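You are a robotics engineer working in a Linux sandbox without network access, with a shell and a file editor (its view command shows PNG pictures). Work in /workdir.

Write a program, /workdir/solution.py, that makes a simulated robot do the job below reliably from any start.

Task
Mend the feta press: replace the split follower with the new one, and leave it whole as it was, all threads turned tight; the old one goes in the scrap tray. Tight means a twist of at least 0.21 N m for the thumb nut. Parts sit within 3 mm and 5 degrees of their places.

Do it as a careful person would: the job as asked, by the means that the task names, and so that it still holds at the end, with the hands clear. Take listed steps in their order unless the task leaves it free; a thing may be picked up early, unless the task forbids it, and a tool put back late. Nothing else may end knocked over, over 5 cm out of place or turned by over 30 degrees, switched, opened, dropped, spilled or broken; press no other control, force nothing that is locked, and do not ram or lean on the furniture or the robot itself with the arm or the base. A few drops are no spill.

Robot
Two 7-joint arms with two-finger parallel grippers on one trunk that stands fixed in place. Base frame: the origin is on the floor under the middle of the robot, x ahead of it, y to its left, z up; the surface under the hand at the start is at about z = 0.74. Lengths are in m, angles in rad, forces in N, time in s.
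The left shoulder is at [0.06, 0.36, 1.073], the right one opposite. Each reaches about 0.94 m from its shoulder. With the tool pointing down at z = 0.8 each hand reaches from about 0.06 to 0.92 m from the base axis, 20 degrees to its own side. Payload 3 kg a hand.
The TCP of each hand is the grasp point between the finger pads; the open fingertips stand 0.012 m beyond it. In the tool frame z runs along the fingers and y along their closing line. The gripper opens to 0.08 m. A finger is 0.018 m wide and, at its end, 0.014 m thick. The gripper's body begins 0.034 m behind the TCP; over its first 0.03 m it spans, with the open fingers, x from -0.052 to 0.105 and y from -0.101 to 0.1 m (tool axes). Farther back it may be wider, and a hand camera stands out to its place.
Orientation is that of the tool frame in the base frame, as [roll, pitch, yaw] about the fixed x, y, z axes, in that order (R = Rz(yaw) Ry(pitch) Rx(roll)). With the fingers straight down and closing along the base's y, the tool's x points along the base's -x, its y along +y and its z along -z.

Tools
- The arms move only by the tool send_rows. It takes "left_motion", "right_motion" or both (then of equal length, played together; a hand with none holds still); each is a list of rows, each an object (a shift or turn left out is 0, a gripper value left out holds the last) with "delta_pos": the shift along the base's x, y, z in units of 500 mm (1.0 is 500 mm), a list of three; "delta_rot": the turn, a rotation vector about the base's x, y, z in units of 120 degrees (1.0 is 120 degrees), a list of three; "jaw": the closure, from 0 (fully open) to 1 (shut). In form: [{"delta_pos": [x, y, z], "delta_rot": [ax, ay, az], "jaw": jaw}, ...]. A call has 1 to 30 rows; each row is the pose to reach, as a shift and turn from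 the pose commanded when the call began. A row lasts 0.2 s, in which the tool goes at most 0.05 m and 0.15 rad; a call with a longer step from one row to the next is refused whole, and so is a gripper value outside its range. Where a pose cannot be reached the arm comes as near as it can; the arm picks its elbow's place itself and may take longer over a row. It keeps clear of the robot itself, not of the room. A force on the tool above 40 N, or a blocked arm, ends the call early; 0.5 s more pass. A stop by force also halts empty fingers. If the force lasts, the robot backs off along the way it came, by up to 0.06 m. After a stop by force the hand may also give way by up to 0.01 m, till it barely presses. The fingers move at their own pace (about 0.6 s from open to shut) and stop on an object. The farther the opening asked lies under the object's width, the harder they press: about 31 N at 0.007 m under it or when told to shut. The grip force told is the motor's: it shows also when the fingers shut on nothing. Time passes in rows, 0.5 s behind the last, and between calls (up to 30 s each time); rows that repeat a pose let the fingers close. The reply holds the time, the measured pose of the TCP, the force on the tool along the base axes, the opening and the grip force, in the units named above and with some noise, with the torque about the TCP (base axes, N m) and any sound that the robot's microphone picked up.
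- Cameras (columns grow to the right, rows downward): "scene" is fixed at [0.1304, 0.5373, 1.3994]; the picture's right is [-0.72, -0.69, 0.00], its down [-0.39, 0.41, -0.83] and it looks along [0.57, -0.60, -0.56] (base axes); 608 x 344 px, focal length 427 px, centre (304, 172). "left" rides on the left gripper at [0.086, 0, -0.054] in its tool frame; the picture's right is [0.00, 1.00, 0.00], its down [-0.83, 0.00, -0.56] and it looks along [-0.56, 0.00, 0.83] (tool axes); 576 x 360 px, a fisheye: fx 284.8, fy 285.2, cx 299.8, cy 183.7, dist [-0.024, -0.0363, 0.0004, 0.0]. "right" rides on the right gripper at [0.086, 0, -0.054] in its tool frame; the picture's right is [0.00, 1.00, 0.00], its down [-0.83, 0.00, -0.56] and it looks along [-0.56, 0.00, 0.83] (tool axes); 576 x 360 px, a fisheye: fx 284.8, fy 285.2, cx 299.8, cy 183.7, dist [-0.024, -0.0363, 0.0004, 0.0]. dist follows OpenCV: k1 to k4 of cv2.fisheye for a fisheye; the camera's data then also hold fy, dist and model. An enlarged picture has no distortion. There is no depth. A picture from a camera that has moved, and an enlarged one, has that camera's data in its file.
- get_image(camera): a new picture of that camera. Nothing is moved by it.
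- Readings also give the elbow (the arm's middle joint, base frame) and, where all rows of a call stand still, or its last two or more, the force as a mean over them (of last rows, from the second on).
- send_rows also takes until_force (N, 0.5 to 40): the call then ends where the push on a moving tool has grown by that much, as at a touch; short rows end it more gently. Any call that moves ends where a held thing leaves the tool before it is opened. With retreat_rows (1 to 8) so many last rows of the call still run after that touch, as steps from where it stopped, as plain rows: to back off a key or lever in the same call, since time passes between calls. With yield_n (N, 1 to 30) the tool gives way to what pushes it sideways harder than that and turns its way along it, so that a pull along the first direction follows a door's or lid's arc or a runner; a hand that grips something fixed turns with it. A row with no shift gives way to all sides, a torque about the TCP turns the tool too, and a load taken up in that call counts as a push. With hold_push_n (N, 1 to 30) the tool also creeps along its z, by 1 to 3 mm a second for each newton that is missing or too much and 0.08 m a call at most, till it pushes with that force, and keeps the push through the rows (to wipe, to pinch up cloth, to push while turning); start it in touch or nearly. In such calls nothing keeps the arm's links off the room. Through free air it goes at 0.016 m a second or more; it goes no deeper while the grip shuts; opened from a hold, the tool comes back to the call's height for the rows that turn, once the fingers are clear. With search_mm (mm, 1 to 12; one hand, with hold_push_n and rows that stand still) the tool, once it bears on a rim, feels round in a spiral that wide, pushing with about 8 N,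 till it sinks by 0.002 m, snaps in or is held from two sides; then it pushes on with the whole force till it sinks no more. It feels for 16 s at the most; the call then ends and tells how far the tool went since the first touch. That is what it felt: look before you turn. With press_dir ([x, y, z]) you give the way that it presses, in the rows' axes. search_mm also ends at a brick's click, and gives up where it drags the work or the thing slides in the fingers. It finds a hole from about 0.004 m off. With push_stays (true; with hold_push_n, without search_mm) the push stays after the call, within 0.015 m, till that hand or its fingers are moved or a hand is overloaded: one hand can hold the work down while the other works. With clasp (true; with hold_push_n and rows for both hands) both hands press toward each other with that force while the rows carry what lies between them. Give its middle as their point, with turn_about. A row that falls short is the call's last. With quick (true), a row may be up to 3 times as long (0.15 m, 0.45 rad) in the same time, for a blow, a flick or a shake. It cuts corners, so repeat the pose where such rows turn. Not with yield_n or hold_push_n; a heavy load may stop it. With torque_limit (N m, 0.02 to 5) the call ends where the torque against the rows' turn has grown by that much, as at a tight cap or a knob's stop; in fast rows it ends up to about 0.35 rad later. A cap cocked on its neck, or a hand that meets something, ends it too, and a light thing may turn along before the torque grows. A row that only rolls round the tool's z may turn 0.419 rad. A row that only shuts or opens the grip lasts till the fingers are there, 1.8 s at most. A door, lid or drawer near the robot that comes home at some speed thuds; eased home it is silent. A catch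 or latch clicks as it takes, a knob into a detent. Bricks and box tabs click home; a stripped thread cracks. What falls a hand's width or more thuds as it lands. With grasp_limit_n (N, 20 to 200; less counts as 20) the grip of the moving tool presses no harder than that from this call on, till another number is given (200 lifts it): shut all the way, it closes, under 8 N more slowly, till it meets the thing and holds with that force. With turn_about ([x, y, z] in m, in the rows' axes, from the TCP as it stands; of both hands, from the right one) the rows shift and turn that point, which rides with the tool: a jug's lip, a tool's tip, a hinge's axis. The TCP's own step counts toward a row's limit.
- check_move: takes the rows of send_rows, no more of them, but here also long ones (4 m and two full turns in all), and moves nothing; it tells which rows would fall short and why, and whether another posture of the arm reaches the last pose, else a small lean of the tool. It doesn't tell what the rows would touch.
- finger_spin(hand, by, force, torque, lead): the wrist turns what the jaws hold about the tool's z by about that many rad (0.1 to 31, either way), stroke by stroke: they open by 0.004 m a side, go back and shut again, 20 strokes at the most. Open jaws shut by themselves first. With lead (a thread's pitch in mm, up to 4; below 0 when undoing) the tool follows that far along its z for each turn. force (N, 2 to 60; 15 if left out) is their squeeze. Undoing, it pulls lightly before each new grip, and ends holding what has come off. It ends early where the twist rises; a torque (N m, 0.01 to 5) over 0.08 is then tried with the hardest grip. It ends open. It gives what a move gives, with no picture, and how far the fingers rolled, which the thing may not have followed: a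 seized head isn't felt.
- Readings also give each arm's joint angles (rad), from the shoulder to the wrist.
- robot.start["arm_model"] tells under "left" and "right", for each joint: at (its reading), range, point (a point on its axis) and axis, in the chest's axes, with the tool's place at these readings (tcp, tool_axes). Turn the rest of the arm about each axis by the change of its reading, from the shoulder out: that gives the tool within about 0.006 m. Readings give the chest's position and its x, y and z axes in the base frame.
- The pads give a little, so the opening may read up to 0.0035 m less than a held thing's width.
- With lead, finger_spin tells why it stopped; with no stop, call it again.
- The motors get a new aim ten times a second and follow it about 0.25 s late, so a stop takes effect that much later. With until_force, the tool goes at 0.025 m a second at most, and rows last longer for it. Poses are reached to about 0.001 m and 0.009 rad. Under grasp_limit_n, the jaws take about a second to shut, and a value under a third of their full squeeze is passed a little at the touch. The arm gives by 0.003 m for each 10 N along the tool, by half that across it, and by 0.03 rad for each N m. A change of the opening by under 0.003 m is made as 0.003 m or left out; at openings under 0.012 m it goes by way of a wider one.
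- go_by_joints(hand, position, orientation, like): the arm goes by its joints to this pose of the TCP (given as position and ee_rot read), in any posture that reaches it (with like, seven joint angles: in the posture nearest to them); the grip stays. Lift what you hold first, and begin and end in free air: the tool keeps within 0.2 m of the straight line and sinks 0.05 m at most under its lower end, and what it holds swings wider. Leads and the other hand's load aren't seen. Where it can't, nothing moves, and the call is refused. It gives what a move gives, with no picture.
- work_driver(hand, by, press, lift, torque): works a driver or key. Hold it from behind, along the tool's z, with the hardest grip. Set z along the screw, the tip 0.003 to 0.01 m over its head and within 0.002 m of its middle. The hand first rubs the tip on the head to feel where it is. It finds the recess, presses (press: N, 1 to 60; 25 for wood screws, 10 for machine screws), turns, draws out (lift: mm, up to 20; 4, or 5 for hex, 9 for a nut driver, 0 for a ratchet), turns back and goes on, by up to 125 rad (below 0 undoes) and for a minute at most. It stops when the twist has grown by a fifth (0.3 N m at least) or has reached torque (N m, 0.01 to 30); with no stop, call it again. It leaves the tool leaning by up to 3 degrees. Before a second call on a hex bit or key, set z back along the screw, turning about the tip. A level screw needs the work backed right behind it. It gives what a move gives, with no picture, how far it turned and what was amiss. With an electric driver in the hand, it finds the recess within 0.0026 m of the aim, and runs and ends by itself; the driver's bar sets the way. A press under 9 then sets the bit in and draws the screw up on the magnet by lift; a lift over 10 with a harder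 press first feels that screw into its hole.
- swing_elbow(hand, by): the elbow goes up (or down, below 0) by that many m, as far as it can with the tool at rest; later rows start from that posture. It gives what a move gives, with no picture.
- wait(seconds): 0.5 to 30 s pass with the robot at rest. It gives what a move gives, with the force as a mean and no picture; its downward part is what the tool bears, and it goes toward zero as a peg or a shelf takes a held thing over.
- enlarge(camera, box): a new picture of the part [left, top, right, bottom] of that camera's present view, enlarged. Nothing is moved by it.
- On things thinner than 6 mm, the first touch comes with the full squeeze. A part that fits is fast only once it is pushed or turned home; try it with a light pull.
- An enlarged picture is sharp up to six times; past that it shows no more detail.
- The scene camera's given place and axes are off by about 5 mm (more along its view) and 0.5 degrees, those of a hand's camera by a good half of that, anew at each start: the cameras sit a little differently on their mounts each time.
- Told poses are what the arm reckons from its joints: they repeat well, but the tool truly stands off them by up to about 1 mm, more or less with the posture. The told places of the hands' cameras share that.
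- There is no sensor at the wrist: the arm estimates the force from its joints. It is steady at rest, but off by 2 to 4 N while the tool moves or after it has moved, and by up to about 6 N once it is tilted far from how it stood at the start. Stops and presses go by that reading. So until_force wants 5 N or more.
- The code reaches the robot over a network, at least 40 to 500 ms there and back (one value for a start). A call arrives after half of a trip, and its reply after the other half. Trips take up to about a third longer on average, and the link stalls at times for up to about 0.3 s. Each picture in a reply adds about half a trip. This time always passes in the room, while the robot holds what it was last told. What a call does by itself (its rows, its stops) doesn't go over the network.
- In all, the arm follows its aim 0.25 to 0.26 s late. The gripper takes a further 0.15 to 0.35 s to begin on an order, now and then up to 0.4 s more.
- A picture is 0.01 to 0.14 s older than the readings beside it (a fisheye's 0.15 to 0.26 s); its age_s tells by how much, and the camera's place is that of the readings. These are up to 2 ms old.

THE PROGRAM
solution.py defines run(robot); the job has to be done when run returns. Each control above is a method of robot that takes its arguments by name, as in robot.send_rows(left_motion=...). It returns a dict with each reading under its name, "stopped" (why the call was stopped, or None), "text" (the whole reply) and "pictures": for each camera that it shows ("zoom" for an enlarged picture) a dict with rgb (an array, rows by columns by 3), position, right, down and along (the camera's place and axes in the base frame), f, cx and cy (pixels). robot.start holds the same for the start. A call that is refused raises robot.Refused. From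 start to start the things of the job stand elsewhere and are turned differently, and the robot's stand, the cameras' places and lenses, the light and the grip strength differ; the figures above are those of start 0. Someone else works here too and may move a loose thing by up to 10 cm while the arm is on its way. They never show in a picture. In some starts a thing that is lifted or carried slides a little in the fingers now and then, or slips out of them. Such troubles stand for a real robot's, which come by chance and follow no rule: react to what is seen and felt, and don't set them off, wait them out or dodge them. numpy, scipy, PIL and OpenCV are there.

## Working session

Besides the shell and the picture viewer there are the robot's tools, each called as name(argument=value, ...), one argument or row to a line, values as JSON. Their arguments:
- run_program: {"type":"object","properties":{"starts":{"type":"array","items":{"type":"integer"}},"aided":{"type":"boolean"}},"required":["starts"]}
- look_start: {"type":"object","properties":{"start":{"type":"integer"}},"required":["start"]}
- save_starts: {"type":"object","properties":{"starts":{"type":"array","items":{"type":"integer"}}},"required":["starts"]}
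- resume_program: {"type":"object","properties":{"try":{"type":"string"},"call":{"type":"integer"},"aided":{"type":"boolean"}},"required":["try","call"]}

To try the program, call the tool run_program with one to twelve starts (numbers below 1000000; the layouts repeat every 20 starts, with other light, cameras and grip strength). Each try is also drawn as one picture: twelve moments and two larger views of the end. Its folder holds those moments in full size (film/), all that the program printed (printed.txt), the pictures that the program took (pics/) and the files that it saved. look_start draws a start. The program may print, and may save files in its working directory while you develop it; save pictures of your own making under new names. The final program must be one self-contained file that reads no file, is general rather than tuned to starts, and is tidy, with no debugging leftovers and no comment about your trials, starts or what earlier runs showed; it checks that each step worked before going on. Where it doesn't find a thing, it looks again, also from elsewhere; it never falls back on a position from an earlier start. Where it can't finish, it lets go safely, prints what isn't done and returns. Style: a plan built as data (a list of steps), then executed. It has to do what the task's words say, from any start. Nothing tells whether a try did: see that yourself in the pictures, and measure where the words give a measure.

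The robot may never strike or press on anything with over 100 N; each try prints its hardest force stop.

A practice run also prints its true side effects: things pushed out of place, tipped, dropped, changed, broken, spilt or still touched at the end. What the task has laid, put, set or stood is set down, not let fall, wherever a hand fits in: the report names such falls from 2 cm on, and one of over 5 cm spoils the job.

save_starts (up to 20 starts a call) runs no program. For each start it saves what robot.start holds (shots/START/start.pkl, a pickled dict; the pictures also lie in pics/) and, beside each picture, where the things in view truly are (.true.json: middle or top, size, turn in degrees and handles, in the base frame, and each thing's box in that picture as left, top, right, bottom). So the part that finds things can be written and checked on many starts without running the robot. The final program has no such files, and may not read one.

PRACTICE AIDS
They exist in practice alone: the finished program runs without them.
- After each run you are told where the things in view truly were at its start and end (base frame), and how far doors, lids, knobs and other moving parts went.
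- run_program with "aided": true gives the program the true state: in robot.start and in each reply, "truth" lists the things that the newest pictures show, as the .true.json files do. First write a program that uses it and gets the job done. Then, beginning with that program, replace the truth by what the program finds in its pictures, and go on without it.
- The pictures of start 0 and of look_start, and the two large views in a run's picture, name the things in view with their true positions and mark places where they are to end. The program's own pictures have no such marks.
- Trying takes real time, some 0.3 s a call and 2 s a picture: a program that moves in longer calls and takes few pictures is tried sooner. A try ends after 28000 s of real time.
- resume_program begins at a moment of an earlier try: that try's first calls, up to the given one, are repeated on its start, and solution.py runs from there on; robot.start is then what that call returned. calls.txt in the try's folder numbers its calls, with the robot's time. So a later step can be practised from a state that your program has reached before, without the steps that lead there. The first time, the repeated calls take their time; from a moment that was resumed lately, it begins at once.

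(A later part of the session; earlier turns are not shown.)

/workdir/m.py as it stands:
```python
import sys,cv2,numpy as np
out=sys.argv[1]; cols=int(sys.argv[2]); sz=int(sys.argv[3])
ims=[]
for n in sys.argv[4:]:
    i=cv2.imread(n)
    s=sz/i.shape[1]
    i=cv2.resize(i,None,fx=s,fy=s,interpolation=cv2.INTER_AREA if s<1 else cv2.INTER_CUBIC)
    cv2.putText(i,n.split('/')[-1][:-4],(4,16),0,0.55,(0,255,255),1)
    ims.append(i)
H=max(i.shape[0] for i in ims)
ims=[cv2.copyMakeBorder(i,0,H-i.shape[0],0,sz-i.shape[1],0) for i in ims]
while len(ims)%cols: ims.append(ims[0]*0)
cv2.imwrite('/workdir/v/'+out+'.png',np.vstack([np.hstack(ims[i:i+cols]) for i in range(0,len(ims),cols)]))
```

```bash
cd /workdir && n=$(grep -n "DROP new foll" runs/024_start136/log.txt | head -1 | cut -d: -f1); sed -n "$n,+50p" runs/024_start136/log.txt | cut -c1-230
```

```text
 845.9 DROP new follower [620.7, -156.6, 1021.4]
 845.9    HEARD ['heard: thud']
 846.9   #496 r n0 o38 [620.7, -156.8, 1021.5] y0.31 e [0.6, 0.4, 0.5] F [2.7, -1.1, 0.0] Tz -0.02 w37.5 j7 0.14 
 849.2 TROUBLE Trouble('the new follower has slipped from the right hand') 
 849.2 STEP recover
 851.5   #500 r n0 o43 [620.7, -156.9, 1021.4] y0.31 e [0.6, 0.3, 0.4] F [2.7, -1.0, 0.0] Tz -0.04 w42.5 j7 0.14 
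 853.6   #501 r n4 o80 [560.8, -157.2, 1015.5] y0.00 e [0.6, -0.7, 0.5] F [3.8, 0.6, -0.5] Tz 0.05 w79.7 j7 0.41 
 853.6  SEEK 131_r_seek_new_follower False  cpu 20.9
 878.0   #503 r n13 o80 [622.6, -216.8, 1015.2] y1.60 e [0.6, -0.3, 0.2] F [3.3, 0.1, 0.6] Tz -0.1 w79.7 j7 -1.25 
 878.0  GAUGE 133_r_new_follower FAIL 0.43/0.30 w0.10 [659.5, -81.2, 960.2] d [-1.3, -0.9, 2.8] yaw 144.1 tilt 89.8  TRUE d[32.6, 232.4, 166.4] tilt 0
 878.0  GAUGE 134_r_new_follower OK 0.55/0.35 w0.09 [651.5, -55.9, 951.7] d [-0.7, 1.8, -0.4] yaw -179.5 tilt 89.8  TRUE d[24.5, 253.7, 157.8] tilt 0
 878.0  GAUGE 135_r_new_follower FAIL 0.36/0.14 w0.23 [812.0, -245.7, 756.5] d [1.5, -0.3, -3.4] yaw 150.8 tilt 41.5  TRUE d[210.2, 86.6, -3.8] tilt 0
 878.0  SEEK 132_r_seek_new_follower False  cpu 23.3
 906.5   #508 r n19 o80 [583.2, -109.2, 1015.3] y-0.90 e [0.3, 0.3, 0.3] F [3.0, 0.2, -1.9] Tz 0.01 w79.7 j7 1.42 
 906.5  GAUGE 137_r_new_follower FAIL 0.35/0.21 w0.24 [783.0, -203.8, 794.2] d [5.6, 5.0, -2.8] yaw 120.0 tilt 115.7  TRUE d[216.5, 68.7, -19.3] tilt 0
 906.5  SEEK 136_r_seek_new_follower False  cpu 22.1
 934.2   #511 r n22 o80 [659.0, -153.1, 1015.5] y2.16 e [0.1, 0.0, 0.5] F [3.1, -1.0, -0.3] Tz -0.09 w79.7 j7 -1.60 
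 936.2   #512 r n7  [680.5, -165.0, 1015.1] y3.00 e [0.9, -0.0, 0.1] F [1.6, 0.3, -1.1] Tz -0.04 w79.7 j7 -2.41 
 936.2  SEEK 138_r_seek_new_follower False  cpu 25.5
 967.2   #514 r n23 o80 [560.0, 3.5, 1015.0] y0.00 e [-0.2, 0.0, -0.0] F [2.7, -0.1, -1.2] Tz 0.02 w79.7 j7 0.75 
 967.2  SEEK 139_r_seek_new_follower False  cpu 23.8
 994.2   #516 r n10 o80 [560.8, -317.1, 1015.2] y0.00 e [0.6, -0.6, 0.2] F [2.5, 0.8, -0.6] Tz -0.21 w79.7 j7 0.06 
 994.2  GAUGE 141_r_new_follower FAIL 0.28/0.15 w0.22 [768.3, -444.1, 791.6] d [-12.5, 1.9, 9.6] yaw -179.8 tilt 42.3  TRUE d[157.2, -125.7, 30.9] tilt 0
 994.2  GAUGE 142_r_new_follower OK 0.71/0.45 w0.22 [822.8, -459.6, 739.4] d [15.0, -4.5, -5.9] yaw 17.4 tilt 1.3  TRUE d[240.0, -149.1, -9.6] tilt 0
 994.2  SEEK 140_r_seek_new_follower True [822.8, -459.6, 739.4] cpu 24.4
1021.3   #520 r n8  [792.2, -458.9, 962.9] y0.00 e [0.2, 0.2, -0.1] F [2.7, -0.8, -0.3] Tz -0.11 w79.7 j7 -0.05 
1021.3  GAUGE 143_r_new_follower OK 0.81/0.71 w0.19 [823.4, -459.4, 738.8] d [0.5, 0.2, -0.5] yaw 17.4 tilt 0.9  TRUE d[242.0, -149.1, -10.2] tilt 0
1027.8   #522 r n6 o50 [825.1, -459.0, 955.2] y0.50 e [0.6, -0.0, 0.2] F [2.5, 0.2, -0.5] Tz 0.0 w49.6 j7 -0.57 
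1032.2   #523 r n19  [825.2, -458.9, 869.6] y0.50 e [0.7, 0.1, 0.8] F [2.5, 2.2, 1.3] Tz -0.04 w49.6 j7 -0.57 
1032.2  GAUGE 144_r_new_follower OK 0.85/0.74 w0.20 [824.0, -458.8, 739.2] d [0.6, 0.5, 0.4] yaw 17.4 tilt 1.0  TRUE d[242.7, -148.6, -9.8] tilt 0
1035.5   #525 r n12  [825.4, -458.3, 817.2] y0.50 e [0.1, 0.2, 0.0] F [2.6, -0.2, -0.6] Tz 0.19 w49.6 j7 -0.58 
1035.5  GAUGE 145_r_new_follower OK 0.82/0.69 w0.21 [824.2, -458.7, 740.0] d [0.3, 0.1, 0.8] yaw 17.4 tilt 1.2  TRUE d[243.1, -148.4, -9.0] tilt 0
1036.8   #527 r n2  [826.4, -458.0, 818.4] y0.50 e [0.7, 0.2, 0.4] F [2.6, -0.6, -0.5] Tz 0.18 w49.6 j7 -0.58 
1037.9   #528 r n2  [826.5, -458.7, 818.4] y0.50 e [0.8, -0.5, 0.4] F [2.8, -1.0, -0.6] Tz 0.05 w49.6 j7 -0.58 
1038.9   #529 r n2  [825.5, -458.0, 817.2] y0.50 e [-0.2, 0.2, -0.8] F [2.8, -0.8, -0.2] Tz 0.11 w49.6 j7 -0.58 
1040.6   #530 r n0 o0 [825.3, -457.7, 817.6] y0.50 e [-0.4, 0.5, -0.4] F [2.5, -0.8, 0.2] Tz 0.02 w29.5 j7 -0.58 
1041.8   #531 r n3  [825.6, -457.5, 832.4] y0.50 e [-0.1, 0.7, -0.6] F [3.1, 0.7, -2.7] Tz -0.18 w29.5 j7 -0.58 
1041.8  GAUGE 146_r_new_follower OK 0.82/0.72 w0.21 [824.2, -458.5, 755.4] d [-0.0, -0.5, 0.5] yaw 17.5 tilt 1.2 grip [16.7, -0.4, 75.2] TRUE d[243.0, -148.1, 6.4] tilt 0
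1044.1   #533 r n6  [824.9, -457.7, 1020.6] y0.50 e [-0.8, 0.5, -0.4] F [2.3, 0.3, -1.9] Tz 0.2 w29.5 j7 -0.57 
1047.7   #534 r n14  [352.2, -370.3, 1020.5] y-0.00 e [-0.1, -0.1, -0.5] F [2.2, -1.2, -1.8] Tz 0.12 w29.5 j7 -0.37 
1049.3   #535 r n6  [353.7, -370.2, 940.0] y-0.00 e [0.0, 0.0, 0.0] F [2.0, 1.2, -1.9] Tz -0.11 w29.5 j7 -0.91 STOP the hand fell short of its aim
1049.3 TROUBLE Trouble('the right hand was stopped: the hand fell short of its aim') 
1049.3 STEP recover
1051.8   #537 r n4  [353.1, -370.0, 1049.8] y-0.00 e [-0.6, 0.2, -0.2] F [2.0, 0.5, -1.5] Tz -0.03 w29.5 j7 -0.86 
1054.2  UNWIND [420.6, -460.3, 1050.4] [-0.375, -0.518, 0.101, 2.639, 0.058, 1.019, -0.319]
1056.2   #539 r n4  [352.0, -370.3, 1020.7] y-0.00 e [-0.3, -0.1, -0.3] F [1.7, -0.8, -1.2] Tz -0.03 w29.5 j7 -0.39 
1057.6   #540 r n6  [353.5, -370.3, 940.0] y-0.00 e [0.0, 0.0, 0.0] F [1.7, -1.0, -1.9] Tz -0.03 w29.5 j7 -0.92 STOP the hand fell short of its aim
1057.6 TROUBLE Trouble('the right hand was stopped: the hand fell short of its aim') 
1057.6 STEP recover
1060.2   #542 r n4  [353.2, -369.9, 1050.2] y-0.00 e [-0.3, 0.4, 0.2] F [2.3, -0.3, -2.5] Tz -0.25 w29.5 j7 -0.86 
1062.6  UNWIND [419.9, -460.4, 1049.9] [-0.375, -0.52, 0.099, 2.641, 0.056, 1.018, -0.316]
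```

```bash
cd /workdir && head -24 runs/024_start138/log.txt | cut -c1-200; ls runs/024_start138/00*.jpg; python3 m.py a 3 600 runs/024_start138/00[3-8]*.jpg; grep -h "GAUGE 00._._scrap_tray" runs/02[4]*/log.txt runs/018*/log.txt runs/019*/log.txt| cut -c1-170
```

```text
   0.0 STEP survey
   2.1   #1 l n6 o80 [449.3, 199.7, 1100.1] y0.00 e [-0.7, -0.3, 0.1] F [-0.7, -0.8, 0.8] Tz 0.19 w79.9 j7 0.33 
   4.0   #2 r n5 o80 [449.2, -200.4, 1099.9] y0.00 e [-0.8, -0.4, -0.1] F [2.2, -0.8, -0.4] Tz -0.02 w79.9 j7 0.33 
   4.0  GAUGE 002_l_board OK 0.71/0.58 w0.10 [642.5, -13.0, 740.0] d [1.9, 6.3, 0.0] yaw -1.9 tilt 0.0  TRUE d[4.5, -5.0, 0.5] tilt 0
   4.0  SEEK 001_l_seek_board True [642.5, -13.0, 740.0] cpu 1.6
   4.0  GAUGE 004_l_press OK 0.81/0.71 w0.07 [629.2, 34.5, 749.0] d [1.3, 0.6, 0.0] yaw -23.3 tilt 0.0  TRUE d[-0.8, 0.5, 0.0] tilt 0
   4.0  SEEK 003_l_seek_press True [629.2, 34.5, 749.0] cpu 9.6
   4.0  GAUGE 006_l_scrap_tray FAIL 0.49/0.30 w-0.14 [681.1, 245.0, 749.0] d [4.9, 1.0, 0.0] yaw -0.6 tilt 0.0  TRUE d[0.1, -1.0, 0.5] tilt 0
   4.0  GAUGE 007_l_scrap_tray FAIL 0.48/0.30 w0.19 [666.6, 107.1, 749.0] d [3.0, 1.5, 0.0] yaw -0.9 tilt 0.0  TRUE d[-14.4, -138.9, 0.5] tilt 0
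   4.0  GAUGE 008_l_scrap_tray OK 0.61/0.38 w0.13 [640.9, 61.5, 749.0] d [1.3, 0.8, 0.0] yaw -23.8 tilt 0.0  TRUE d[-40.1, -184.5, 0.5] tilt 0
   4.0  SEEK 005_l_seek_scrap_tray True [640.9, 61.5, 749.0] cpu 2.9
   4.0  GAUGE 010_r_new_follower OK 0.88/0.76 w0.20 [651.8, -250.7, 753.0] d [-1.7, 1.7, 4.0] yaw -1.9 tilt 0.2  TRUE d[1.7, 1.2, 4.0] tilt 0
   4.0  SEEK 009_r_seek_new_follower True [651.8, -250.7, 753.0] cpu 0.5
   4.0 STEP calibrate right
  25.1   #13 l n8  [419.4, 459.6, 1049.6] y0.00 e [-0.6, -0.4, -0.4] F [0.1, -0.9, -1.6] Tz -0.04 w79.9 j7 -0.17 
  27.6   #14 r n8  [599.5, -34.7, 954.4] y0.00 e [-0.0, -0.3, -0.6] F [-0.4, -0.4, -0.1] Tz 0.18 w79.9 j7 0.62 
  28.9   #15 r n2  [599.4, -34.5, 950.9] y0.00 e [-0.1, -0.1, -0.1] F [0.0, -0.5, 0.5] Tz 0.16 w79.9 j7 0.62 
  28.9  GAUGE 011_r_right_nut OK 0.76/0.61 w0.26 [599.8, -34.5, 900.7] d [0.3, -0.2, 5.7] yaw -23.3 tilt 0.2  TRUE d[-0.2, -0.5, 5.7] tilt 0
  34.6   #17 r n22  [599.3, -34.9, 943.5] y2.97 e [-0.5, -0.4, 0.3] F [0.9, -0.7, 0.4] Tz 0.03 w79.9 j7 -2.17 
  36.4   #18 r n5  [599.7, -34.6, 941.8] y-2.77 e [-0.1, -0.1, 0.1] F [-0.1, -0.3, 0.9] Tz -0.02 w79.9 j7 -2.67 
  36.4  GAUGE 012_r_right_nut OK 0.81/0.69 w0.26 [598.0, -33.6, 901.6] d [-1.8, 0.9, 0.9] yaw 0.0 tilt 0.0  TRUE d[-2.0, 0.4, 6.6] tilt 0
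  40.1   #20 r n12  [599.7, -33.8, 941.7] y2.11 e [-0.1, 0.7, -0.0] F [1.0, -1.2, -0.7] Tz 0.01 w79.9 j7 -1.38 
  40.1  GAUGE 013_r_right_nut OK 0.79/0.63 w0.28 [598.8, -33.4, 901.1] d [-1.0, 1.1, 0.3] yaw 0.0 tilt 0.0  TRUE d[-1.2, 0.6, 6.1] tilt 0
  44.0   #22 r n12  [599.9, -34.4, 941.5] y0.71 e [0.1, 0.1, -0.2] F [-0.2, -2.4, 0.9] Tz -0.09 w79.9 j7 -0.06 
runs/024_start138/001_l_seek_board.jpg
runs/024_start138/002_l_board.jpg
runs/024_start138/003_l_seek_press.jpg
runs/024_start138/004_l_press.jpg
runs/024_start138/005_l_seek_scrap_tray.jpg
runs/024_start138/006_l_scrap_tray_X.jpg
runs/024_start138/007_l_scrap_tray_X.jpg
runs/024_start138/008_l_scrap_tray.jpg
runs/024_start138/009_r_seek_new_follower.jpg
   4.0  GAUGE 006_l_scrap_tray OK 0.63/0.40 w-0.16 [629.3, 210.6, 749.0] d [2.2, 1.3, 0.0] yaw 1.0 tilt 0.0  TRUE d[0.3, 2.6, 0.5] tilt 0
   4.5  GAUGE 006_l_scrap_tray OK 0.68/0.53 w-0.11 [615.3, 112.2, 749.0] d [2.2, 1.1, 0.0] yaw 1.1 tilt 0.0  TRUE d[0.3, 4.2, 0.5] tilt 0
   3.4  GAUGE 006_l_scrap_tray OK 0.64/0.45 w-0.12 [622.5, 195.6, 749.0] d [2.1, 0.6, 0.0] yaw 1.5 tilt 0.0  TRUE d[0.5, 0.6, 0.5] tilt 0
   3.5  GAUGE 006_l_scrap_tray OK 0.66/0.36 w-0.12 [627.1, 293.4, 749.0] d [2.3, 1.8, 0.0] yaw 1.0 tilt 0.0  TRUE d[-1.9, -2.6, 0.5] tilt 0
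   4.0  GAUGE 006_l_scrap_tray FAIL 0.49/0.30 w-0.14 [681.1, 245.0, 749.0] d [4.9, 1.0, 0.0] yaw -0.6 tilt 0.0  TRUE d[0.1, -1.0, 0.5] tilt 0
   4.0  GAUGE 007_l_scrap_tray FAIL 0.48/0.30 w0.19 [666.6, 107.1, 749.0] d [3.0, 1.5, 0.0] yaw -0.9 tilt 0.0  TRUE d[-14.4, -138.9, 0.5] tilt 0
   4.0  GAUGE 008_l_scrap_tray OK 0.61/0.38 w0.13 [640.9, 61.5, 749.0] d [1.3, 0.8, 0.0] yaw -23.8 tilt 0.0  TRUE d[-40.1, -184.5, 0.5] tilt 0
   5.0  GAUGE 006_l_scrap_tray OK 0.67/0.35 w-0.16 [674.6, 205.7, 749.0] d [1.8, 2.1, 0.0] yaw -3.5 tilt 0.0  TRUE d[-7.4, 2.7, 0.5] tilt 0
   3.5  GAUGE 006_l_scrap_tray OK 0.54/0.31 w-0.16 [683.8, 252.9, 749.0] d [2.3, 1.0, 0.0] yaw -0.0 tilt 0.0  TRUE d[-3.2, 2.9, 0.5] tilt 0
   4.2  GAUGE 006_l_scrap_tray FAIL 0.48/0.36 w-0.12 [633.4, 322.8, 749.0] d [3.6, -4.2, 0.0] yaw -2.0 tilt 0.0  TRUE d[1.4, -1.2, 0.5] tilt 0
   4.2  GAUGE 007_l_scrap_tray FAIL 0.46/0.19 w-0.12 [621.6, 325.0, 749.0] d [12.4, -2.2, 0.0] yaw 0.0 tilt 0.0  TRUE d[-10.4, 1.0, 0.5] tilt 0
   4.2  GAUGE 009_r_scrap_tray OK 0.84/0.12 w0.16 [628.2, 321.9, 749.0] d [0.4, 1.4, 0.0] yaw -0.1 tilt 0.0  TRUE d[-3.8, -2.1, 0.5] tilt 0
   3.5  GAUGE 006_l_scrap_tray OK 0.80/0.52 w-0.17 [706.0, 238.4, 749.0] d [1.1, 3.8, 0.0] yaw 1.8 tilt 0.0  TRUE d[-3.0, 3.4, 0.5] tilt 0
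   3.4  GAUGE 006_l_scrap_tray OK 0.66/0.50 w-0.15 [651.2, 301.9, 749.0] d [2.8, 0.7, 0.0] yaw 3.9 tilt 0.0  TRUE d[3.2, 1.9, 0.5] tilt 0
   3.4  GAUGE 006_l_scrap_tray OK 0.73/0.51 w-0.13 [676.2, 227.6, 749.0] d [2.2, 2.5, 0.0] yaw -0.5 tilt 0.0  TRUE d[-3.8, -0.4, 0.5] tilt 0
   3.1  GAUGE 006_l_scrap_tray OK 0.66/0.39 w-0.09 [633.4, 169.3, 749.0] d [2.4, -1.9, 0.0] yaw 1.6 tilt 0.0  TRUE d[5.4, 0.3, 0.5] tilt 0
   3.4  GAUGE 006_l_scrap_tray OK 0.73/0.47 w-0.17 [680.8, 227.8, 749.0] d [1.8, 3.1, 0.0] yaw -0.5 tilt 0.0  
   2.9  GAUGE 006_l_scrap_tray OK 0.76/0.50 w-0.14 [631.7, 171.7, 749.0] d [1.5, 3.8, 0.0] yaw 1.3 tilt 0.0  
   3.9  GAUGE 006_l_scrap_tray OK 0.73/0.43 w-0.14 [629.5, 257.7, 749.0] d [1.7, 1.9, 0.0] yaw 1.4 tilt 0.0  
   2.9  GAUGE 006_l_scrap_tray OK 0.67/0.48 w-0.11 [637.2, 217.2, 749.0] d [2.6, 1.0, 0.0] yaw -0.2 tilt 0.0  
   3.4  GAUGE 006_l_scrap_tray OK 0.67/0.53 w-0.11 [618.1, 233.3, 749.0] d [2.4, 0.9, 0.0] yaw 2.7 tilt 0.0  
   4.0  GAUGE 006_l_scrap_tray OK 0.73/0.46 w-0.16 [682.0, 239.0, 749.0] d [2.1, 2.6, 0.0] yaw -1.6 tilt 0.0  
   4.2  GAUGE 006_l_scrap_tray OK 0.60/0.29 w-0.18 [625.1, 180.2, 749.0] d [1.6, 3.2, 0.0] yaw -0.7 tilt 0.0  
   4.6  GAUGE 006_l_scrap_tray OK 0.60/0.37 w-0.16 [623.2, 196.4, 749.0] d [1.3, -1.8, 0.0] yaw 0.3 tilt 0.0  
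   3.0  GAUGE 006_l_scrap_tray OK 0.63/0.34 w-0.15 [621.0, 194.2, 749.0] d [1.1, 2.0, 0.0] yaw 2.1 tilt 0.0  
   3.8  GAUGE 006_l_scrap_tray OK 0.73/0.45 w-0.15 [632.9, 295.0, 749.0] d [0.3, 0.7, 0.0] yaw 0.8 tilt 0.0  
   3.8  GAUGE 006_l_scrap_tray OK 0.53/0.34 w-0.16 [679.3, 246.6, 749.0] d [2.7, 1.5, 0.0] yaw -0.6 tilt 0.0  
   3.4  GAUGE 006_l_scrap_tray OK 0.71/0.51 w-0.16 [679.9, 201.9, 749.0] d [1.4, 0.1, 0.0] yaw -3.1 tilt 0.0  
   3.4  GAUGE 006_l_scrap_tray OK 0.81/0.56 w-0.13 [708.3, 234.4, 749.0] d [1.7, 2.7, 0.0] yaw 1.5 tilt 0.0  TRUE d[-0.7, -0.6, 0.5] tilt 0
   3.7  GAUGE 006_l_scrap_tray OK 0.63/0.43 w-0.14 [651.4, 301.1, 749.0] d [3.5, 1.8, 0.0] yaw 3.8 tilt 0.0  TRUE d[3.4, 1.1, 0.5] tilt 0
   3.6  GAUGE 006_l_scrap_tray OK 0.68/0.53 w-0.11 [677.2, 229.0, 749.0] d [2.9, 0.8, 0.0] yaw -0.8 tilt 0.0  TRUE d[-2.8, 1.0, 0.5] tilt 0
   3.9  GAUGE 006_l_scrap_tray OK 0.65/0.40 w-0.11 [628.7, 175.1, 749.0] d [1.7, 1.3, 0.0] yaw 1.7 tilt 0.0  TRUE d[0.7, 6.1, 0.5] tilt 0
   3.8  GAUGE 006_l_scrap_tray OK 0.57/0.38 w-0.15 [629.3, 257.6, 749.0] d [3.1, 1.6, 0.0] yaw 1.0 tilt 0.0  TRUE d[-1.7, -3.4, 0.5] tilt 0
   3.8  GAUGE 006_l_scrap_tray OK 0.66/0.38 w-0.16 [632.5, 217.6, 749.0] d [1.1, 2.7, 0.0] yaw 0.8 tilt 0.0  TRUE d[-2.5, -0.4, 0.5] tilt 0
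   3.4  GAUGE 006_l_scrap_tray OK 0.61/0.43 w-0.12 [615.9, 235.6, 749.0] d [2.5, 1.8, 0.0] yaw 2.6 tilt 0.0  TRUE d[-1.1, -0.4, 0.5] tilt 0
   3.6  GAUGE 006_l_scrap_tray OK 0.74/0.48 w-0.16 [685.0, 236.5, 749.0] d [1.7, 3.1, 0.0] yaw -1.2 tilt 0.0  TRUE d[2.0, -2.5, 0.5] tilt 0
   3.9  GAUGE 006_l_scrap_tray OK 0.65/0.42 w-0.12 [625.5, 179.7, 749.0] d [1.0, 2.9, 0.0] yaw -1.1 tilt 0.0  TRUE d[-3.5, -0.3, 0.5] tilt 0
   3.9  GAUGE 006_l_scrap_tray OK 0.60/0.29 w-0.14 [621.4, 199.8, 749.0] d [1.9, 2.0, 0.0] yaw 0.5 tilt 0.0  TRUE d[0.4, 2.8, 0.5] tilt 0
   4.4  GAUGE 006_l_scrap_tray OK 0.69/0.32 w-0.10 [592.5, 343.7, 749.0] d [2.7, -1.9, 0.0] yaw 4.5 tilt 0.0  TRUE d[1.5, -3.3, 0.5] tilt 0
   3.9  GAUGE 006_l_scrap_tray OK 0.57/0.27 w-0.09 [634.1, 357.8, 749.0] d [2.7, 3.2, 0.0] yaw -0.8 tilt 0.0  TRUE d[-0.9, 1.8, 0.5] tilt 0
```

```bash
cd /workdir && n=$(grep -n "DROP right spacer" runs/024_start137/log.txt | head -1 | cut -d: -f1); sed -n "$n,+110p" runs/024_start137/log.txt | cut -c1-190
```

```text
 390.7 DROP right spacer [585.5, -0.0, 959.3]
 390.7    HEARD ['heard: thud']
 391.8   #272 l n0 o29 [585.5, -0.2, 959.4] y0.00 e [0.2, 0.7, 0.4] F [1.6, 0.2, 0.4] Tz 0.0 w28.7 j7 0.73 
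 394.0 TROUBLE Trouble('the right spacer has slipped from the left hand') 
 394.0 STEP recover
 396.2   #276 l n0 o43 [585.6, -0.1, 959.4] y0.00 e [0.3, 0.8, 0.4] F [1.7, 0.1, 0.4] Tz -0.01 w42.6 j7 0.73 
 397.2   #277 l n2  [596.2, 6.3, 963.1] y0.00 e [-0.1, 0.3, 0.1] F [-1.2, 0.8, 1.1] Tz -0.12 w42.6 j7 0.71 
 397.2  GAUGE 068_l_right_spacer FAIL 0.26/0.05 w0.23 [587.3, -6.0, 876.1] d [-8.9, -12.0, 1.1] yaw -14.2 tilt 2.2  TRUE d[-43.4, -154.7, 1.1] tilt 0
 399.6   #279 l n4 o80 [524.4, 0.5, 1015.0] y0.00 e [-0.6, -0.2, -0.0] F [0.7, 1.6, -0.7] Tz 0.0 w79.7 j7 0.73 
 399.6  GAUGE 070_l_right_spacer OK 0.59/0.33 w0.19 [581.2, -18.6, 886.0] d [-4.9, -8.3, 11.0] yaw 90.8 tilt 89.2  TRUE d[-47.5, -157.9, 1.1] tilt 0
 399.6  SEEK 069_l_seek_right_spacer True [585.7, 0.9, 886.3] cpu 4.6
 405.5   #282 l n3  [553.3, -8.9, 962.1] y0.00 e [-0.2, -0.0, -0.9] F [1.6, 0.2, 0.3] Tz -0.03 w79.7 j7 0.76 
 405.5  GAUGE 071_l_right_spacer OK 0.55/0.36 w0.19 [579.2, -18.4, 886.0] d [-4.2, -9.5, 11.0] yaw 89.5 tilt 89.3  TRUE d[-49.4, -157.6, 1.1] tilt 0
 418.4   #284 l n22 o34 [570.9, -52.4, 954.9] y-1.80 e [-0.3, 0.3, -0.1] F [-1.5, -1.6, -3.2] Tz 0.08 w33.9 j7 -0.77 
 421.1   #285 l n11  [571.2, -52.2, 909.9] y-1.80 e [-0.0, 0.5, -0.0] F [-0.8, -0.3, -1.5] Tz 0.29 w33.9 j7 -0.73 
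 421.1  GAUGE 072_l_right_spacer FAIL 0.24/0.11 w0.28 [587.2, -10.6, 888.5] d [3.3, -11.7, 2.3] yaw 94.3 tilt 90.5  TRUE d[-46.1, -169.4, 3.4] tilt 0
 422.5   #287 l n3  [571.5, -52.5, 954.3] y-1.80 e [0.3, 0.2, -0.7] F [0.2, 0.1, -3.0] Tz 0.3 w33.9 j7 -0.76 
 428.2   #288 l n22 o80 [524.0, 1.3, 1015.1] y0.00 e [0.1, 0.2, 0.1] F [0.8, 0.8, -0.7] Tz 0.03 w80.0 j7 0.72 
 428.2  GAUGE 074_l_right_spacer OK 0.59/0.32 w0.18 [581.4, -18.3, 885.9] d [-7.1, -8.0, 10.9] yaw 89.8 tilt 89.3  TRUE d[-47.3, -157.6, 1.1] tilt 0
 428.2  SEEK 073_l_seek_right_spacer True [585.9, 1.2, 886.2] cpu 6.1
 435.7   #291 l n3  [553.7, -8.0, 962.9] y0.00 e [0.0, 0.6, -0.1] F [1.7, 0.9, -0.7] Tz 0.05 w80.0 j7 0.75 
 435.7  GAUGE 075_l_right_spacer OK 0.56/0.41 w0.18 [579.2, -18.1, 886.0] d [-4.5, -9.5, 11.0] yaw 88.1 tilt 89.5  TRUE d[-49.4, -157.4, 1.0] tilt 0
 449.6   #293 l n20 o34 [572.9, -44.8, 954.3] y-1.80 e [-0.1, 0.1, -0.7] F [-0.1, 0.3, -1.2] Tz 0.05 w33.5 j7 -0.70 
 451.8   #294 l n8  [572.9, -44.7, 922.0] y-1.80 e [-0.1, 0.2, 0.0] F [-0.1, 0.7, -1.5] Tz 0.15 w33.5 j7 -0.66 
 451.8  GAUGE 076_l_right_spacer FAIL 0.42/0.25 w0.27 [589.1, -3.8, 886.4] d [5.1, -5.1, 0.3] yaw 79.4 tilt 92.0  TRUE d[-44.3, -162.5, 1.1] tilt 0
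 453.0   #296 l n2  [572.9, -45.4, 955.3] y-1.80 e [-0.1, -0.5, 0.3] F [-0.1, 0.4, -2.4] Tz 0.03 w33.5 j7 -0.69 
 458.1   #297 l n20 o80 [524.0, 1.2, 1014.7] y0.00 e [0.0, -0.1, -0.3] F [0.6, -0.2, -1.8] Tz -0.13 w80.0 j7 0.73 
 458.1  GAUGE 078_l_right_spacer OK 0.75/0.19 w0.18 [688.3, -35.2, 760.0] d [-2.4, -8.2, 11.0] yaw 31.9 tilt 89.8  TRUE d[58.8, -174.3, -125.0] tilt 0
 458.1  GAUGE 079_l_right_spacer FAIL 0.39/0.15 w0.01 [692.7, -56.2, 760.0] d [-2.5, -8.8, 11.0] yaw 87.5 tilt 89.7  TRUE d[63.4, -195.3, -125.0] tilt 0
 458.1  GAUGE 080_l_right_spacer FAIL 0.39/0.14 w0.01 [692.8, -56.2, 760.0] d [-2.4, -8.7, 11.0] yaw 85.2 tilt 89.5  TRUE d[63.5, -195.3, -124.9] tilt 0
 458.1  GAUGE 081_l_right_spacer FAIL 0.48/0.10 w0.18 [597.8, -19.8, 886.1] d [-14.0, -13.6, 11.1] yaw 90.1 tilt 89.8  TRUE d[-33.4, -158.8, 1.1] tilt 0
 458.1  GAUGE 082_l_right_spacer FAIL 0.43/0.30 w0.10 [841.7, 6.0, 751.0] d [13.5, 10.7, 11.0] yaw 91.2 tilt 90.1  TRUE d[210.7, -153.0, -134.0] tilt 0
 458.1  GAUGE 083_l_right_spacer FAIL 0.31/0.28 w0.10 [798.8, 98.9, 740.0] d [15.3, -3.7, -0.0] yaw 1.5 tilt 0.2  TRUE d[167.8, -50.1, -135.0] tilt 0
 458.1  SEEK 077_l_seek_right_spacer False  cpu 8.5
 470.5   #305 l n13 o80 [586.3, 61.3, 1014.7] y-1.60 e [0.6, -0.0, -0.3] F [0.1, 0.4, 0.5] Tz 0.09 w80.0 j7 -0.97 
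 470.5  SEEK 084_l_seek_right_spacer False  cpu 4.8
 480.0   #307 l n19 o80 [546.8, -45.9, 1015.0] y0.90 e [0.1, -0.2, -0.0] F [1.6, 1.7, -0.5] Tz -0.07 w80.0 j7 1.67 
 480.0  GAUGE 086_l_right_spacer OK 0.92/0.78 w0.08 [632.0, 148.6, 874.8] d [8.7, 17.3, -0.2] yaw -24.8 tilt 0.2  TRUE d[1.0, -0.5, -0.2] tilt 0
 480.0  SEEK 085_l_seek_right_spacer True [632.0, 148.6, 874.8] cpu 5.4
 487.3   #310 l n6  [613.7, 125.5, 962.9] y0.90 e [0.4, 0.5, -0.1] F [0.2, 0.4, -0.8] Tz -0.06 w80.0 j7 1.35 
 487.3  GAUGE 087_l_right_spacer OK 0.92/0.79 w0.05 [632.3, 150.4, 874.9] d [0.3, 1.8, -0.1] yaw -24.8 tilt 0.2  TRUE d[1.3, 1.4, -0.1] tilt 0
 499.3   #312 l n8 o34 [632.3, 150.6, 955.3] y0.00 e [0.0, 0.2, 0.3] F [0.9, -0.2, -0.8] Tz -0.14 w33.5 j7 0.43 
 501.0   #313 l n6  [632.0, 150.5, 934.9] y0.00 e [-0.3, 0.1, 0.0] F [0.6, 1.5, 0.2] Tz 0.06 w33.5 j7 0.44 
 501.0  GAUGE 088_l_right_spacer OK 0.90/0.43 w0.06 [632.5, 149.6, 874.1] d [0.2, -0.7, -0.8] yaw -24.8 tilt 0.2  TRUE d[1.5, 0.6, -0.9] tilt 0
 503.8   #315 l n10  [632.5, 149.9, 889.2] y0.00 e [0.0, 0.2, -0.9] F [1.7, 0.7, 0.8] Tz 0.03 w33.5 j7 0.48 
 503.8  GAUGE 089_l_right_spacer OK 0.80/0.26 w0.07 [633.1, 149.7, 874.0] d [0.6, 0.1, -0.0] yaw -24.8 tilt 0.3  TRUE d[2.1, 0.7, -1.0] tilt 0
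 505.0   #317 l n2  [632.6, 149.9, 889.5] y0.00 e [-0.4, 0.1, -0.5] F [1.7, 0.7, 0.7] Tz 0.03 w33.5 j7 0.48 
 506.1   #318 l n0 o0 [633.3, 149.6, 889.7] y0.00 e [0.3, -0.2, -0.3] F [1.5, 0.6, 0.2] Tz -0.03 w21.5 j7 0.48 
 507.3   #319 l n3  [633.2, 149.7, 905.1] y0.00 e [0.2, -0.1, 0.1] F [2.2, 1.2, -2.4] Tz -0.14 w21.5 j7 0.47 
 507.3  GAUGE 090_l_right_spacer OK 0.80/0.67 w0.07 [632.1, 150.5, 890.2] d [-0.9, 0.8, 0.8] yaw -24.8 tilt 0.2 grip [1.0, 0.7, 14.9] TRUE d[2.1, 1.5, -0.8] tilt 0
 508.9   #321 l n3  [633.0, 149.7, 959.1] y0.00 e [-0.0, -0.1, 0.1] F [0.9, 0.2, 0.2] Tz 0.06 w21.5 j7 0.44 
 511.2   #322 l n9  [412.8, -79.1, 959.2] y0.00 e [-0.1, 0.2, 0.2] F [1.1, 1.7, -0.5] Tz 0.04 w21.5 j7 0.99 
 513.0   #323 l n6  [413.0, -79.4, 784.9] y0.00 e [0.1, -0.1, -0.0] F [1.4, 0.9, -0.2] Tz -0.02 w21.5 j7 1.17 
 513.0  GAUGE 091_l_right_spacer OK 0.82/0.63 w0.08 [411.6, -78.6, 769.9] d [-0.4, 0.1, -0.0] yaw -24.8 tilt 0.2 grip [1.4, 0.8, 15.0] TRUE d[1.6, 0.4, -0.1] tilt 0
 515.0   #325 l n6  [413.1, -79.5, 762.5] y0.00 e [-0.1, -0.1, -0.5] F [0.1, 1.8, 0.4] Tz 0.01 w21.5 j7 1.20 
 517.2   #326 l n7  [413.1, -80.0, 754.4] y0.00 e [0.0, 0.0, 0.0] F [0.8, 1.3, -0.7] Tz 0.1 w21.5 j7 1.21 STOP stopped in row 7 (left hand): the force on the tool changed by as much as was a
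 518.3   #327 l n0 o38 [413.1, -80.0, 754.4] y0.00 e [0.0, 0.0, 0.0] F [1.0, 1.3, -0.9] Tz 0.1 w38.4 j7 1.21 
 519.7   #328 l n4  [413.3, -79.7, 798.6] y0.00 e [0.2, 0.3, 0.2] F [0.6, -0.4, -0.8] Tz -0.16 w38.4 j7 1.17 
 519.7  GAUGE 092_l_right_spacer OK 0.96/0.88 w0.06 [412.4, -79.6, 739.1] d [0.7, -0.4, -0.3] yaw -24.8 tilt 0.2  TRUE d[2.5, 0.5, -0.9] tilt 0
 519.7 STEP take_off right spacer
 519.7 STEP take_off left spacer
 521.5   #330 l n5  [413.2, -79.7, 954.6] y0.00 e [0.1, 0.3, -0.4] F [1.0, -0.3, -1.3] Tz -0.13 w38.4 j7 1.00 
 524.1   #331 l n9 o42 [633.4, 151.8, 954.9] y0.00 e [0.2, 0.4, -0.1] F [3.4, 1.5, -0.5] Tz -0.19 w42.4 j7 0.43 
 525.1   #332 l n2  [633.1, 151.5, 934.7] y0.00 e [-0.1, 0.1, -0.3] F [0.3, 1.2, 1.5] Tz -0.07 w42.4 j7 0.44 
 525.1  GAUGE 093_l_left_spacer FAIL 0.22/0.09 w0.24 [627.6, 158.3, 875.8] d [-5.6, 7.0, 0.8] yaw -14.1 tilt 0.5  TRUE d[217.6, 238.4, 135.8] tilt 0
 526.3   #334 l n2  [633.4, 151.5, 955.0] y0.00 e [0.2, 0.1, -0.0] F [1.5, 0.9, -1.1] Tz -0.16 w42.4 j7 0.43 
 528.6   #335 l n5 o80 [554.2, 79.0, 1014.8] y0.00 e [-0.5, 0.3, -0.2] F [1.2, 0.5, -0.1] Tz -0.18 w80.0 j7 0.56 
 528.6  GAUGE 095_l_press OK 0.69/0.58 w0.12 [613.3, 76.9, 749.0] d [0.1, 1.0, 0.0] yaw -14.0 tilt 0.0  TRUE d[1.3, 0.9, 0.0] tilt 0
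 528.6  SEEK 094_l_seek_press True [613.3, 76.9, 749.0] cpu 6.1
 528.6  GAUGE 096_l_left_spacer FAIL 0.13/0.04 w0.26 [629.0, 163.5, 875.6] d [-2.4, 13.8, 0.6] yaw -14.0 tilt 0.1  TRUE d[219.0, 243.5, 135.6] tilt 0
 536.7   #339 l n3 o80 [571.2, 150.2, 1015.3] y0.00 e [-0.2, 0.5, 0.3] F [-0.1, 1.0, -0.7] Tz -0.02 w80.0 j7 0.41 
 536.7  SEEK 097_l_seek_left_spacer False  cpu 0.2
 540.4   #341 l n13 o80 [633.4, 209.8, 1015.0] y-1.60 e [0.3, 0.1, -0.0] F [0.1, 0.8, -1.7] Tz -0.11 w80.0 j7 -1.29 
 540.4  SEEK 098_l_seek_left_spacer False  cpu 0.3
 545.3   #343 l n19 o80 [594.4, 102.7, 1015.0] y0.90 e [0.3, -0.0, -0.0] F [0.4, 0.4, -0.7] Tz -0.02 w80.0 j7 1.38 
 545.3  SEEK 099_l_seek_left_spacer False  cpu 0.2
 550.8   #345 l n22 o80 [670.0, 146.3, 1015.2] y-2.16 e [-0.1, -0.0, 0.2] F [0.9, 0.5, -0.9] Tz 0.0 w80.0 j7 -1.69 
 552.8   #346 l n7  [691.0, 158.6, 1015.2] y-3.00 e [0.2, 0.4, 0.2] F [-0.1, 0.2, -0.4] Tz -0.01 w80.0 j7 -2.50 
 552.8  SEEK 100_l_seek_left_spacer False  cpu 0.3
 558.5   #348 l n23 o80 [571.5, 309.9, 1014.9] y0.00 e [0.1, 0.2, -0.1] F [0.7, -0.4, -0.5] Tz 0.06 w80.0 j7 0.08 
 558.5  SEEK 101_l_seek_left_spacer False  cpu 0.3
 561.7   #350 l n10 o80 [571.5, -10.0, 1014.9] y0.00 e [0.1, 0.3, -0.1] F [-0.3, 1.5, -0.9] Tz -0.07 w80.0 j7 0.77 
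 561.7  GAUGE 103_l_left_spacer nothing
 561.7  GAUGE 104_l_left_spacer nothing
 561.7  SEEK 102_l_seek_left_spacer False  cpu 0.2
 565.6   #354 l n13 o80 [473.5, 209.9, 1014.8] y-1.60 e [0.4, 0.2, -0.2] F [1.3, 0.3, -0.6] Tz -0.05 w80.0 j7 -1.37 
 565.6  SEEK 105_l_seek_left_spacer False  cpu 0.2
 567.9   #356 l n6 o80 [473.8, 370.2, 1014.9] y-1.60 e [0.7, 0.5, -0.1] F [0.3, 1.0, -4.0] Tz -0.08 w80.0 j7 -1.70 
 567.9  SEEK 106_l_seek_left_spacer False  cpu 0.3
 571.1   #358 l n10 o80 [473.4, 49.8, 1015.0] y-1.60 e [0.3, 0.1, -0.0] F [1.9, 1.6, -0.7] Tz -0.14 w80.0 j7 -0.98 
 571.1  SEEK 107_l_seek_left_spacer False  cpu 0.2
 574.7   #360 l n13 o80 [731.9, 150.1, 1014.8] y0.00 e [0.5, 0.4, -0.2] F [0.5, 1.8, -0.8] Tz 0.07 w80.0 j7 0.42 
 574.7  GAUGE 109_l_left_spacer FAIL 0.41/0.23 w0.08 [902.8, 181.3, 740.3] d [-1.7, 2.2, 0.3] yaw -13.9 tilt 1.0  TRUE d[492.8, 261.5, 0.3] tilt 0
 574.7  GAUGE 110_l_left_spacer FAIL 0.23/0.12 w0.28 [900.7, 40.2, 740.3] d [1.2, 2.5, 0.3] yaw -14.0 tilt 0.4  TRUE d[490.8, 120.2, 0.3] tilt 0
 574.7  GAUGE 111_l_left_spacer FAIL 0.33/0.20 w0.08 [801.7, 117.2, 740.1] d [-6.6, -0.4, 0.1] yaw -14.0 tilt 1.2  TRUE d[391.7, 197.4, 0.1] tilt 0
 574.7  SEEK 108_l_seek_left_spacer False  cpu 0.6
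 577.5   #365 l n6 o80 [731.6, 309.8, 1015.3] y0.00 e [0.2, 0.1, 0.3] F [1.1, 0.5, 0.2] Tz -0.16 w80.0 j7 0.16 
 577.5  GAUGE 113_l_left_spacer FAIL 0.19/0.07 w0.06 [896.7, 222.6, 740.1] d [-0.3, 1.6, 0.1] yaw -14.0 tilt 0.5  TRUE d[486.8, 302.7, 0.1] tilt 0
 577.5  SEEK 112_l_seek_left_spacer False  cpu 0.5
 580.8   #368 l n9 o80 [730.0, -9.6, 1014.4] y0.00 e [0.1, -0.2, -0.6] F [1.7, 1.6, -0.5] Tz -0.15 w80.0 j7 0.60 
 580.8  GAUGE 115_l_left_spacer FAIL 0.28/0.14 w0.29 [899.7, 104.7, 740.0] d [0.3, 0.4, -0.0] yaw -14.0 tilt 0.3  TRUE d[489.7, 184.7, -0.0] tilt 0
 580.8  GAUGE 116_l_left_spacer FAIL 0.31/0.16 w0.29 [817.2, -67.6, 740.0] d [1.6, 1.6, 0.0] yaw -14.0 tilt 0.5  TRUE d[407.2, 12.3, 0.0] tilt 0
 580.8  GAUGE 117_l_left_spacer FAIL 0.33/0.15 w0.09 [825.7, 21.2, 739.6] d [-7.8, -6.9, -0.4] yaw -13.9 tilt 0.4  TRUE d[415.8, 101.2, -0.4] tilt 0
 580.8  SEEK 114_l_seek_left_spacer False  cpu 0.6
 585.2   #373 l n14 o80 [571.7, 470.2, 1015.2] y0.00 e [0.3, 0.5, 0.2] F [1.3, 0.5, -0.6] Tz -0.08 w80.0 j7 -0.21 
 585.2  SEEK 118_l_seek_left_spacer False  cpu 0.4
 590.0   #375 l n17 o80 [571.7, -170.0, 1014.5] y0.00 e [0.3, 0.3, -0.5] F [0.3, 1.8, 0.0] Tz -0.11 w80.0 j7 0.96 
 590.0  GAUGE 120_l_left_spacer nothing
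 590.0  SEEK 119_l_seek_left_spacer False  cpu 0.2
 594.9   #378 l n19 o80 [355.3, 189.8, 1014.9] y-2.40 e [-0.3, -0.5, -0.1] F [0.0, 0.6, -1.4] Tz 0.01 w80.0 j7 -2.10 
 594.9  SEEK 121_l_seek_left_spacer False  cpu 0.3
```

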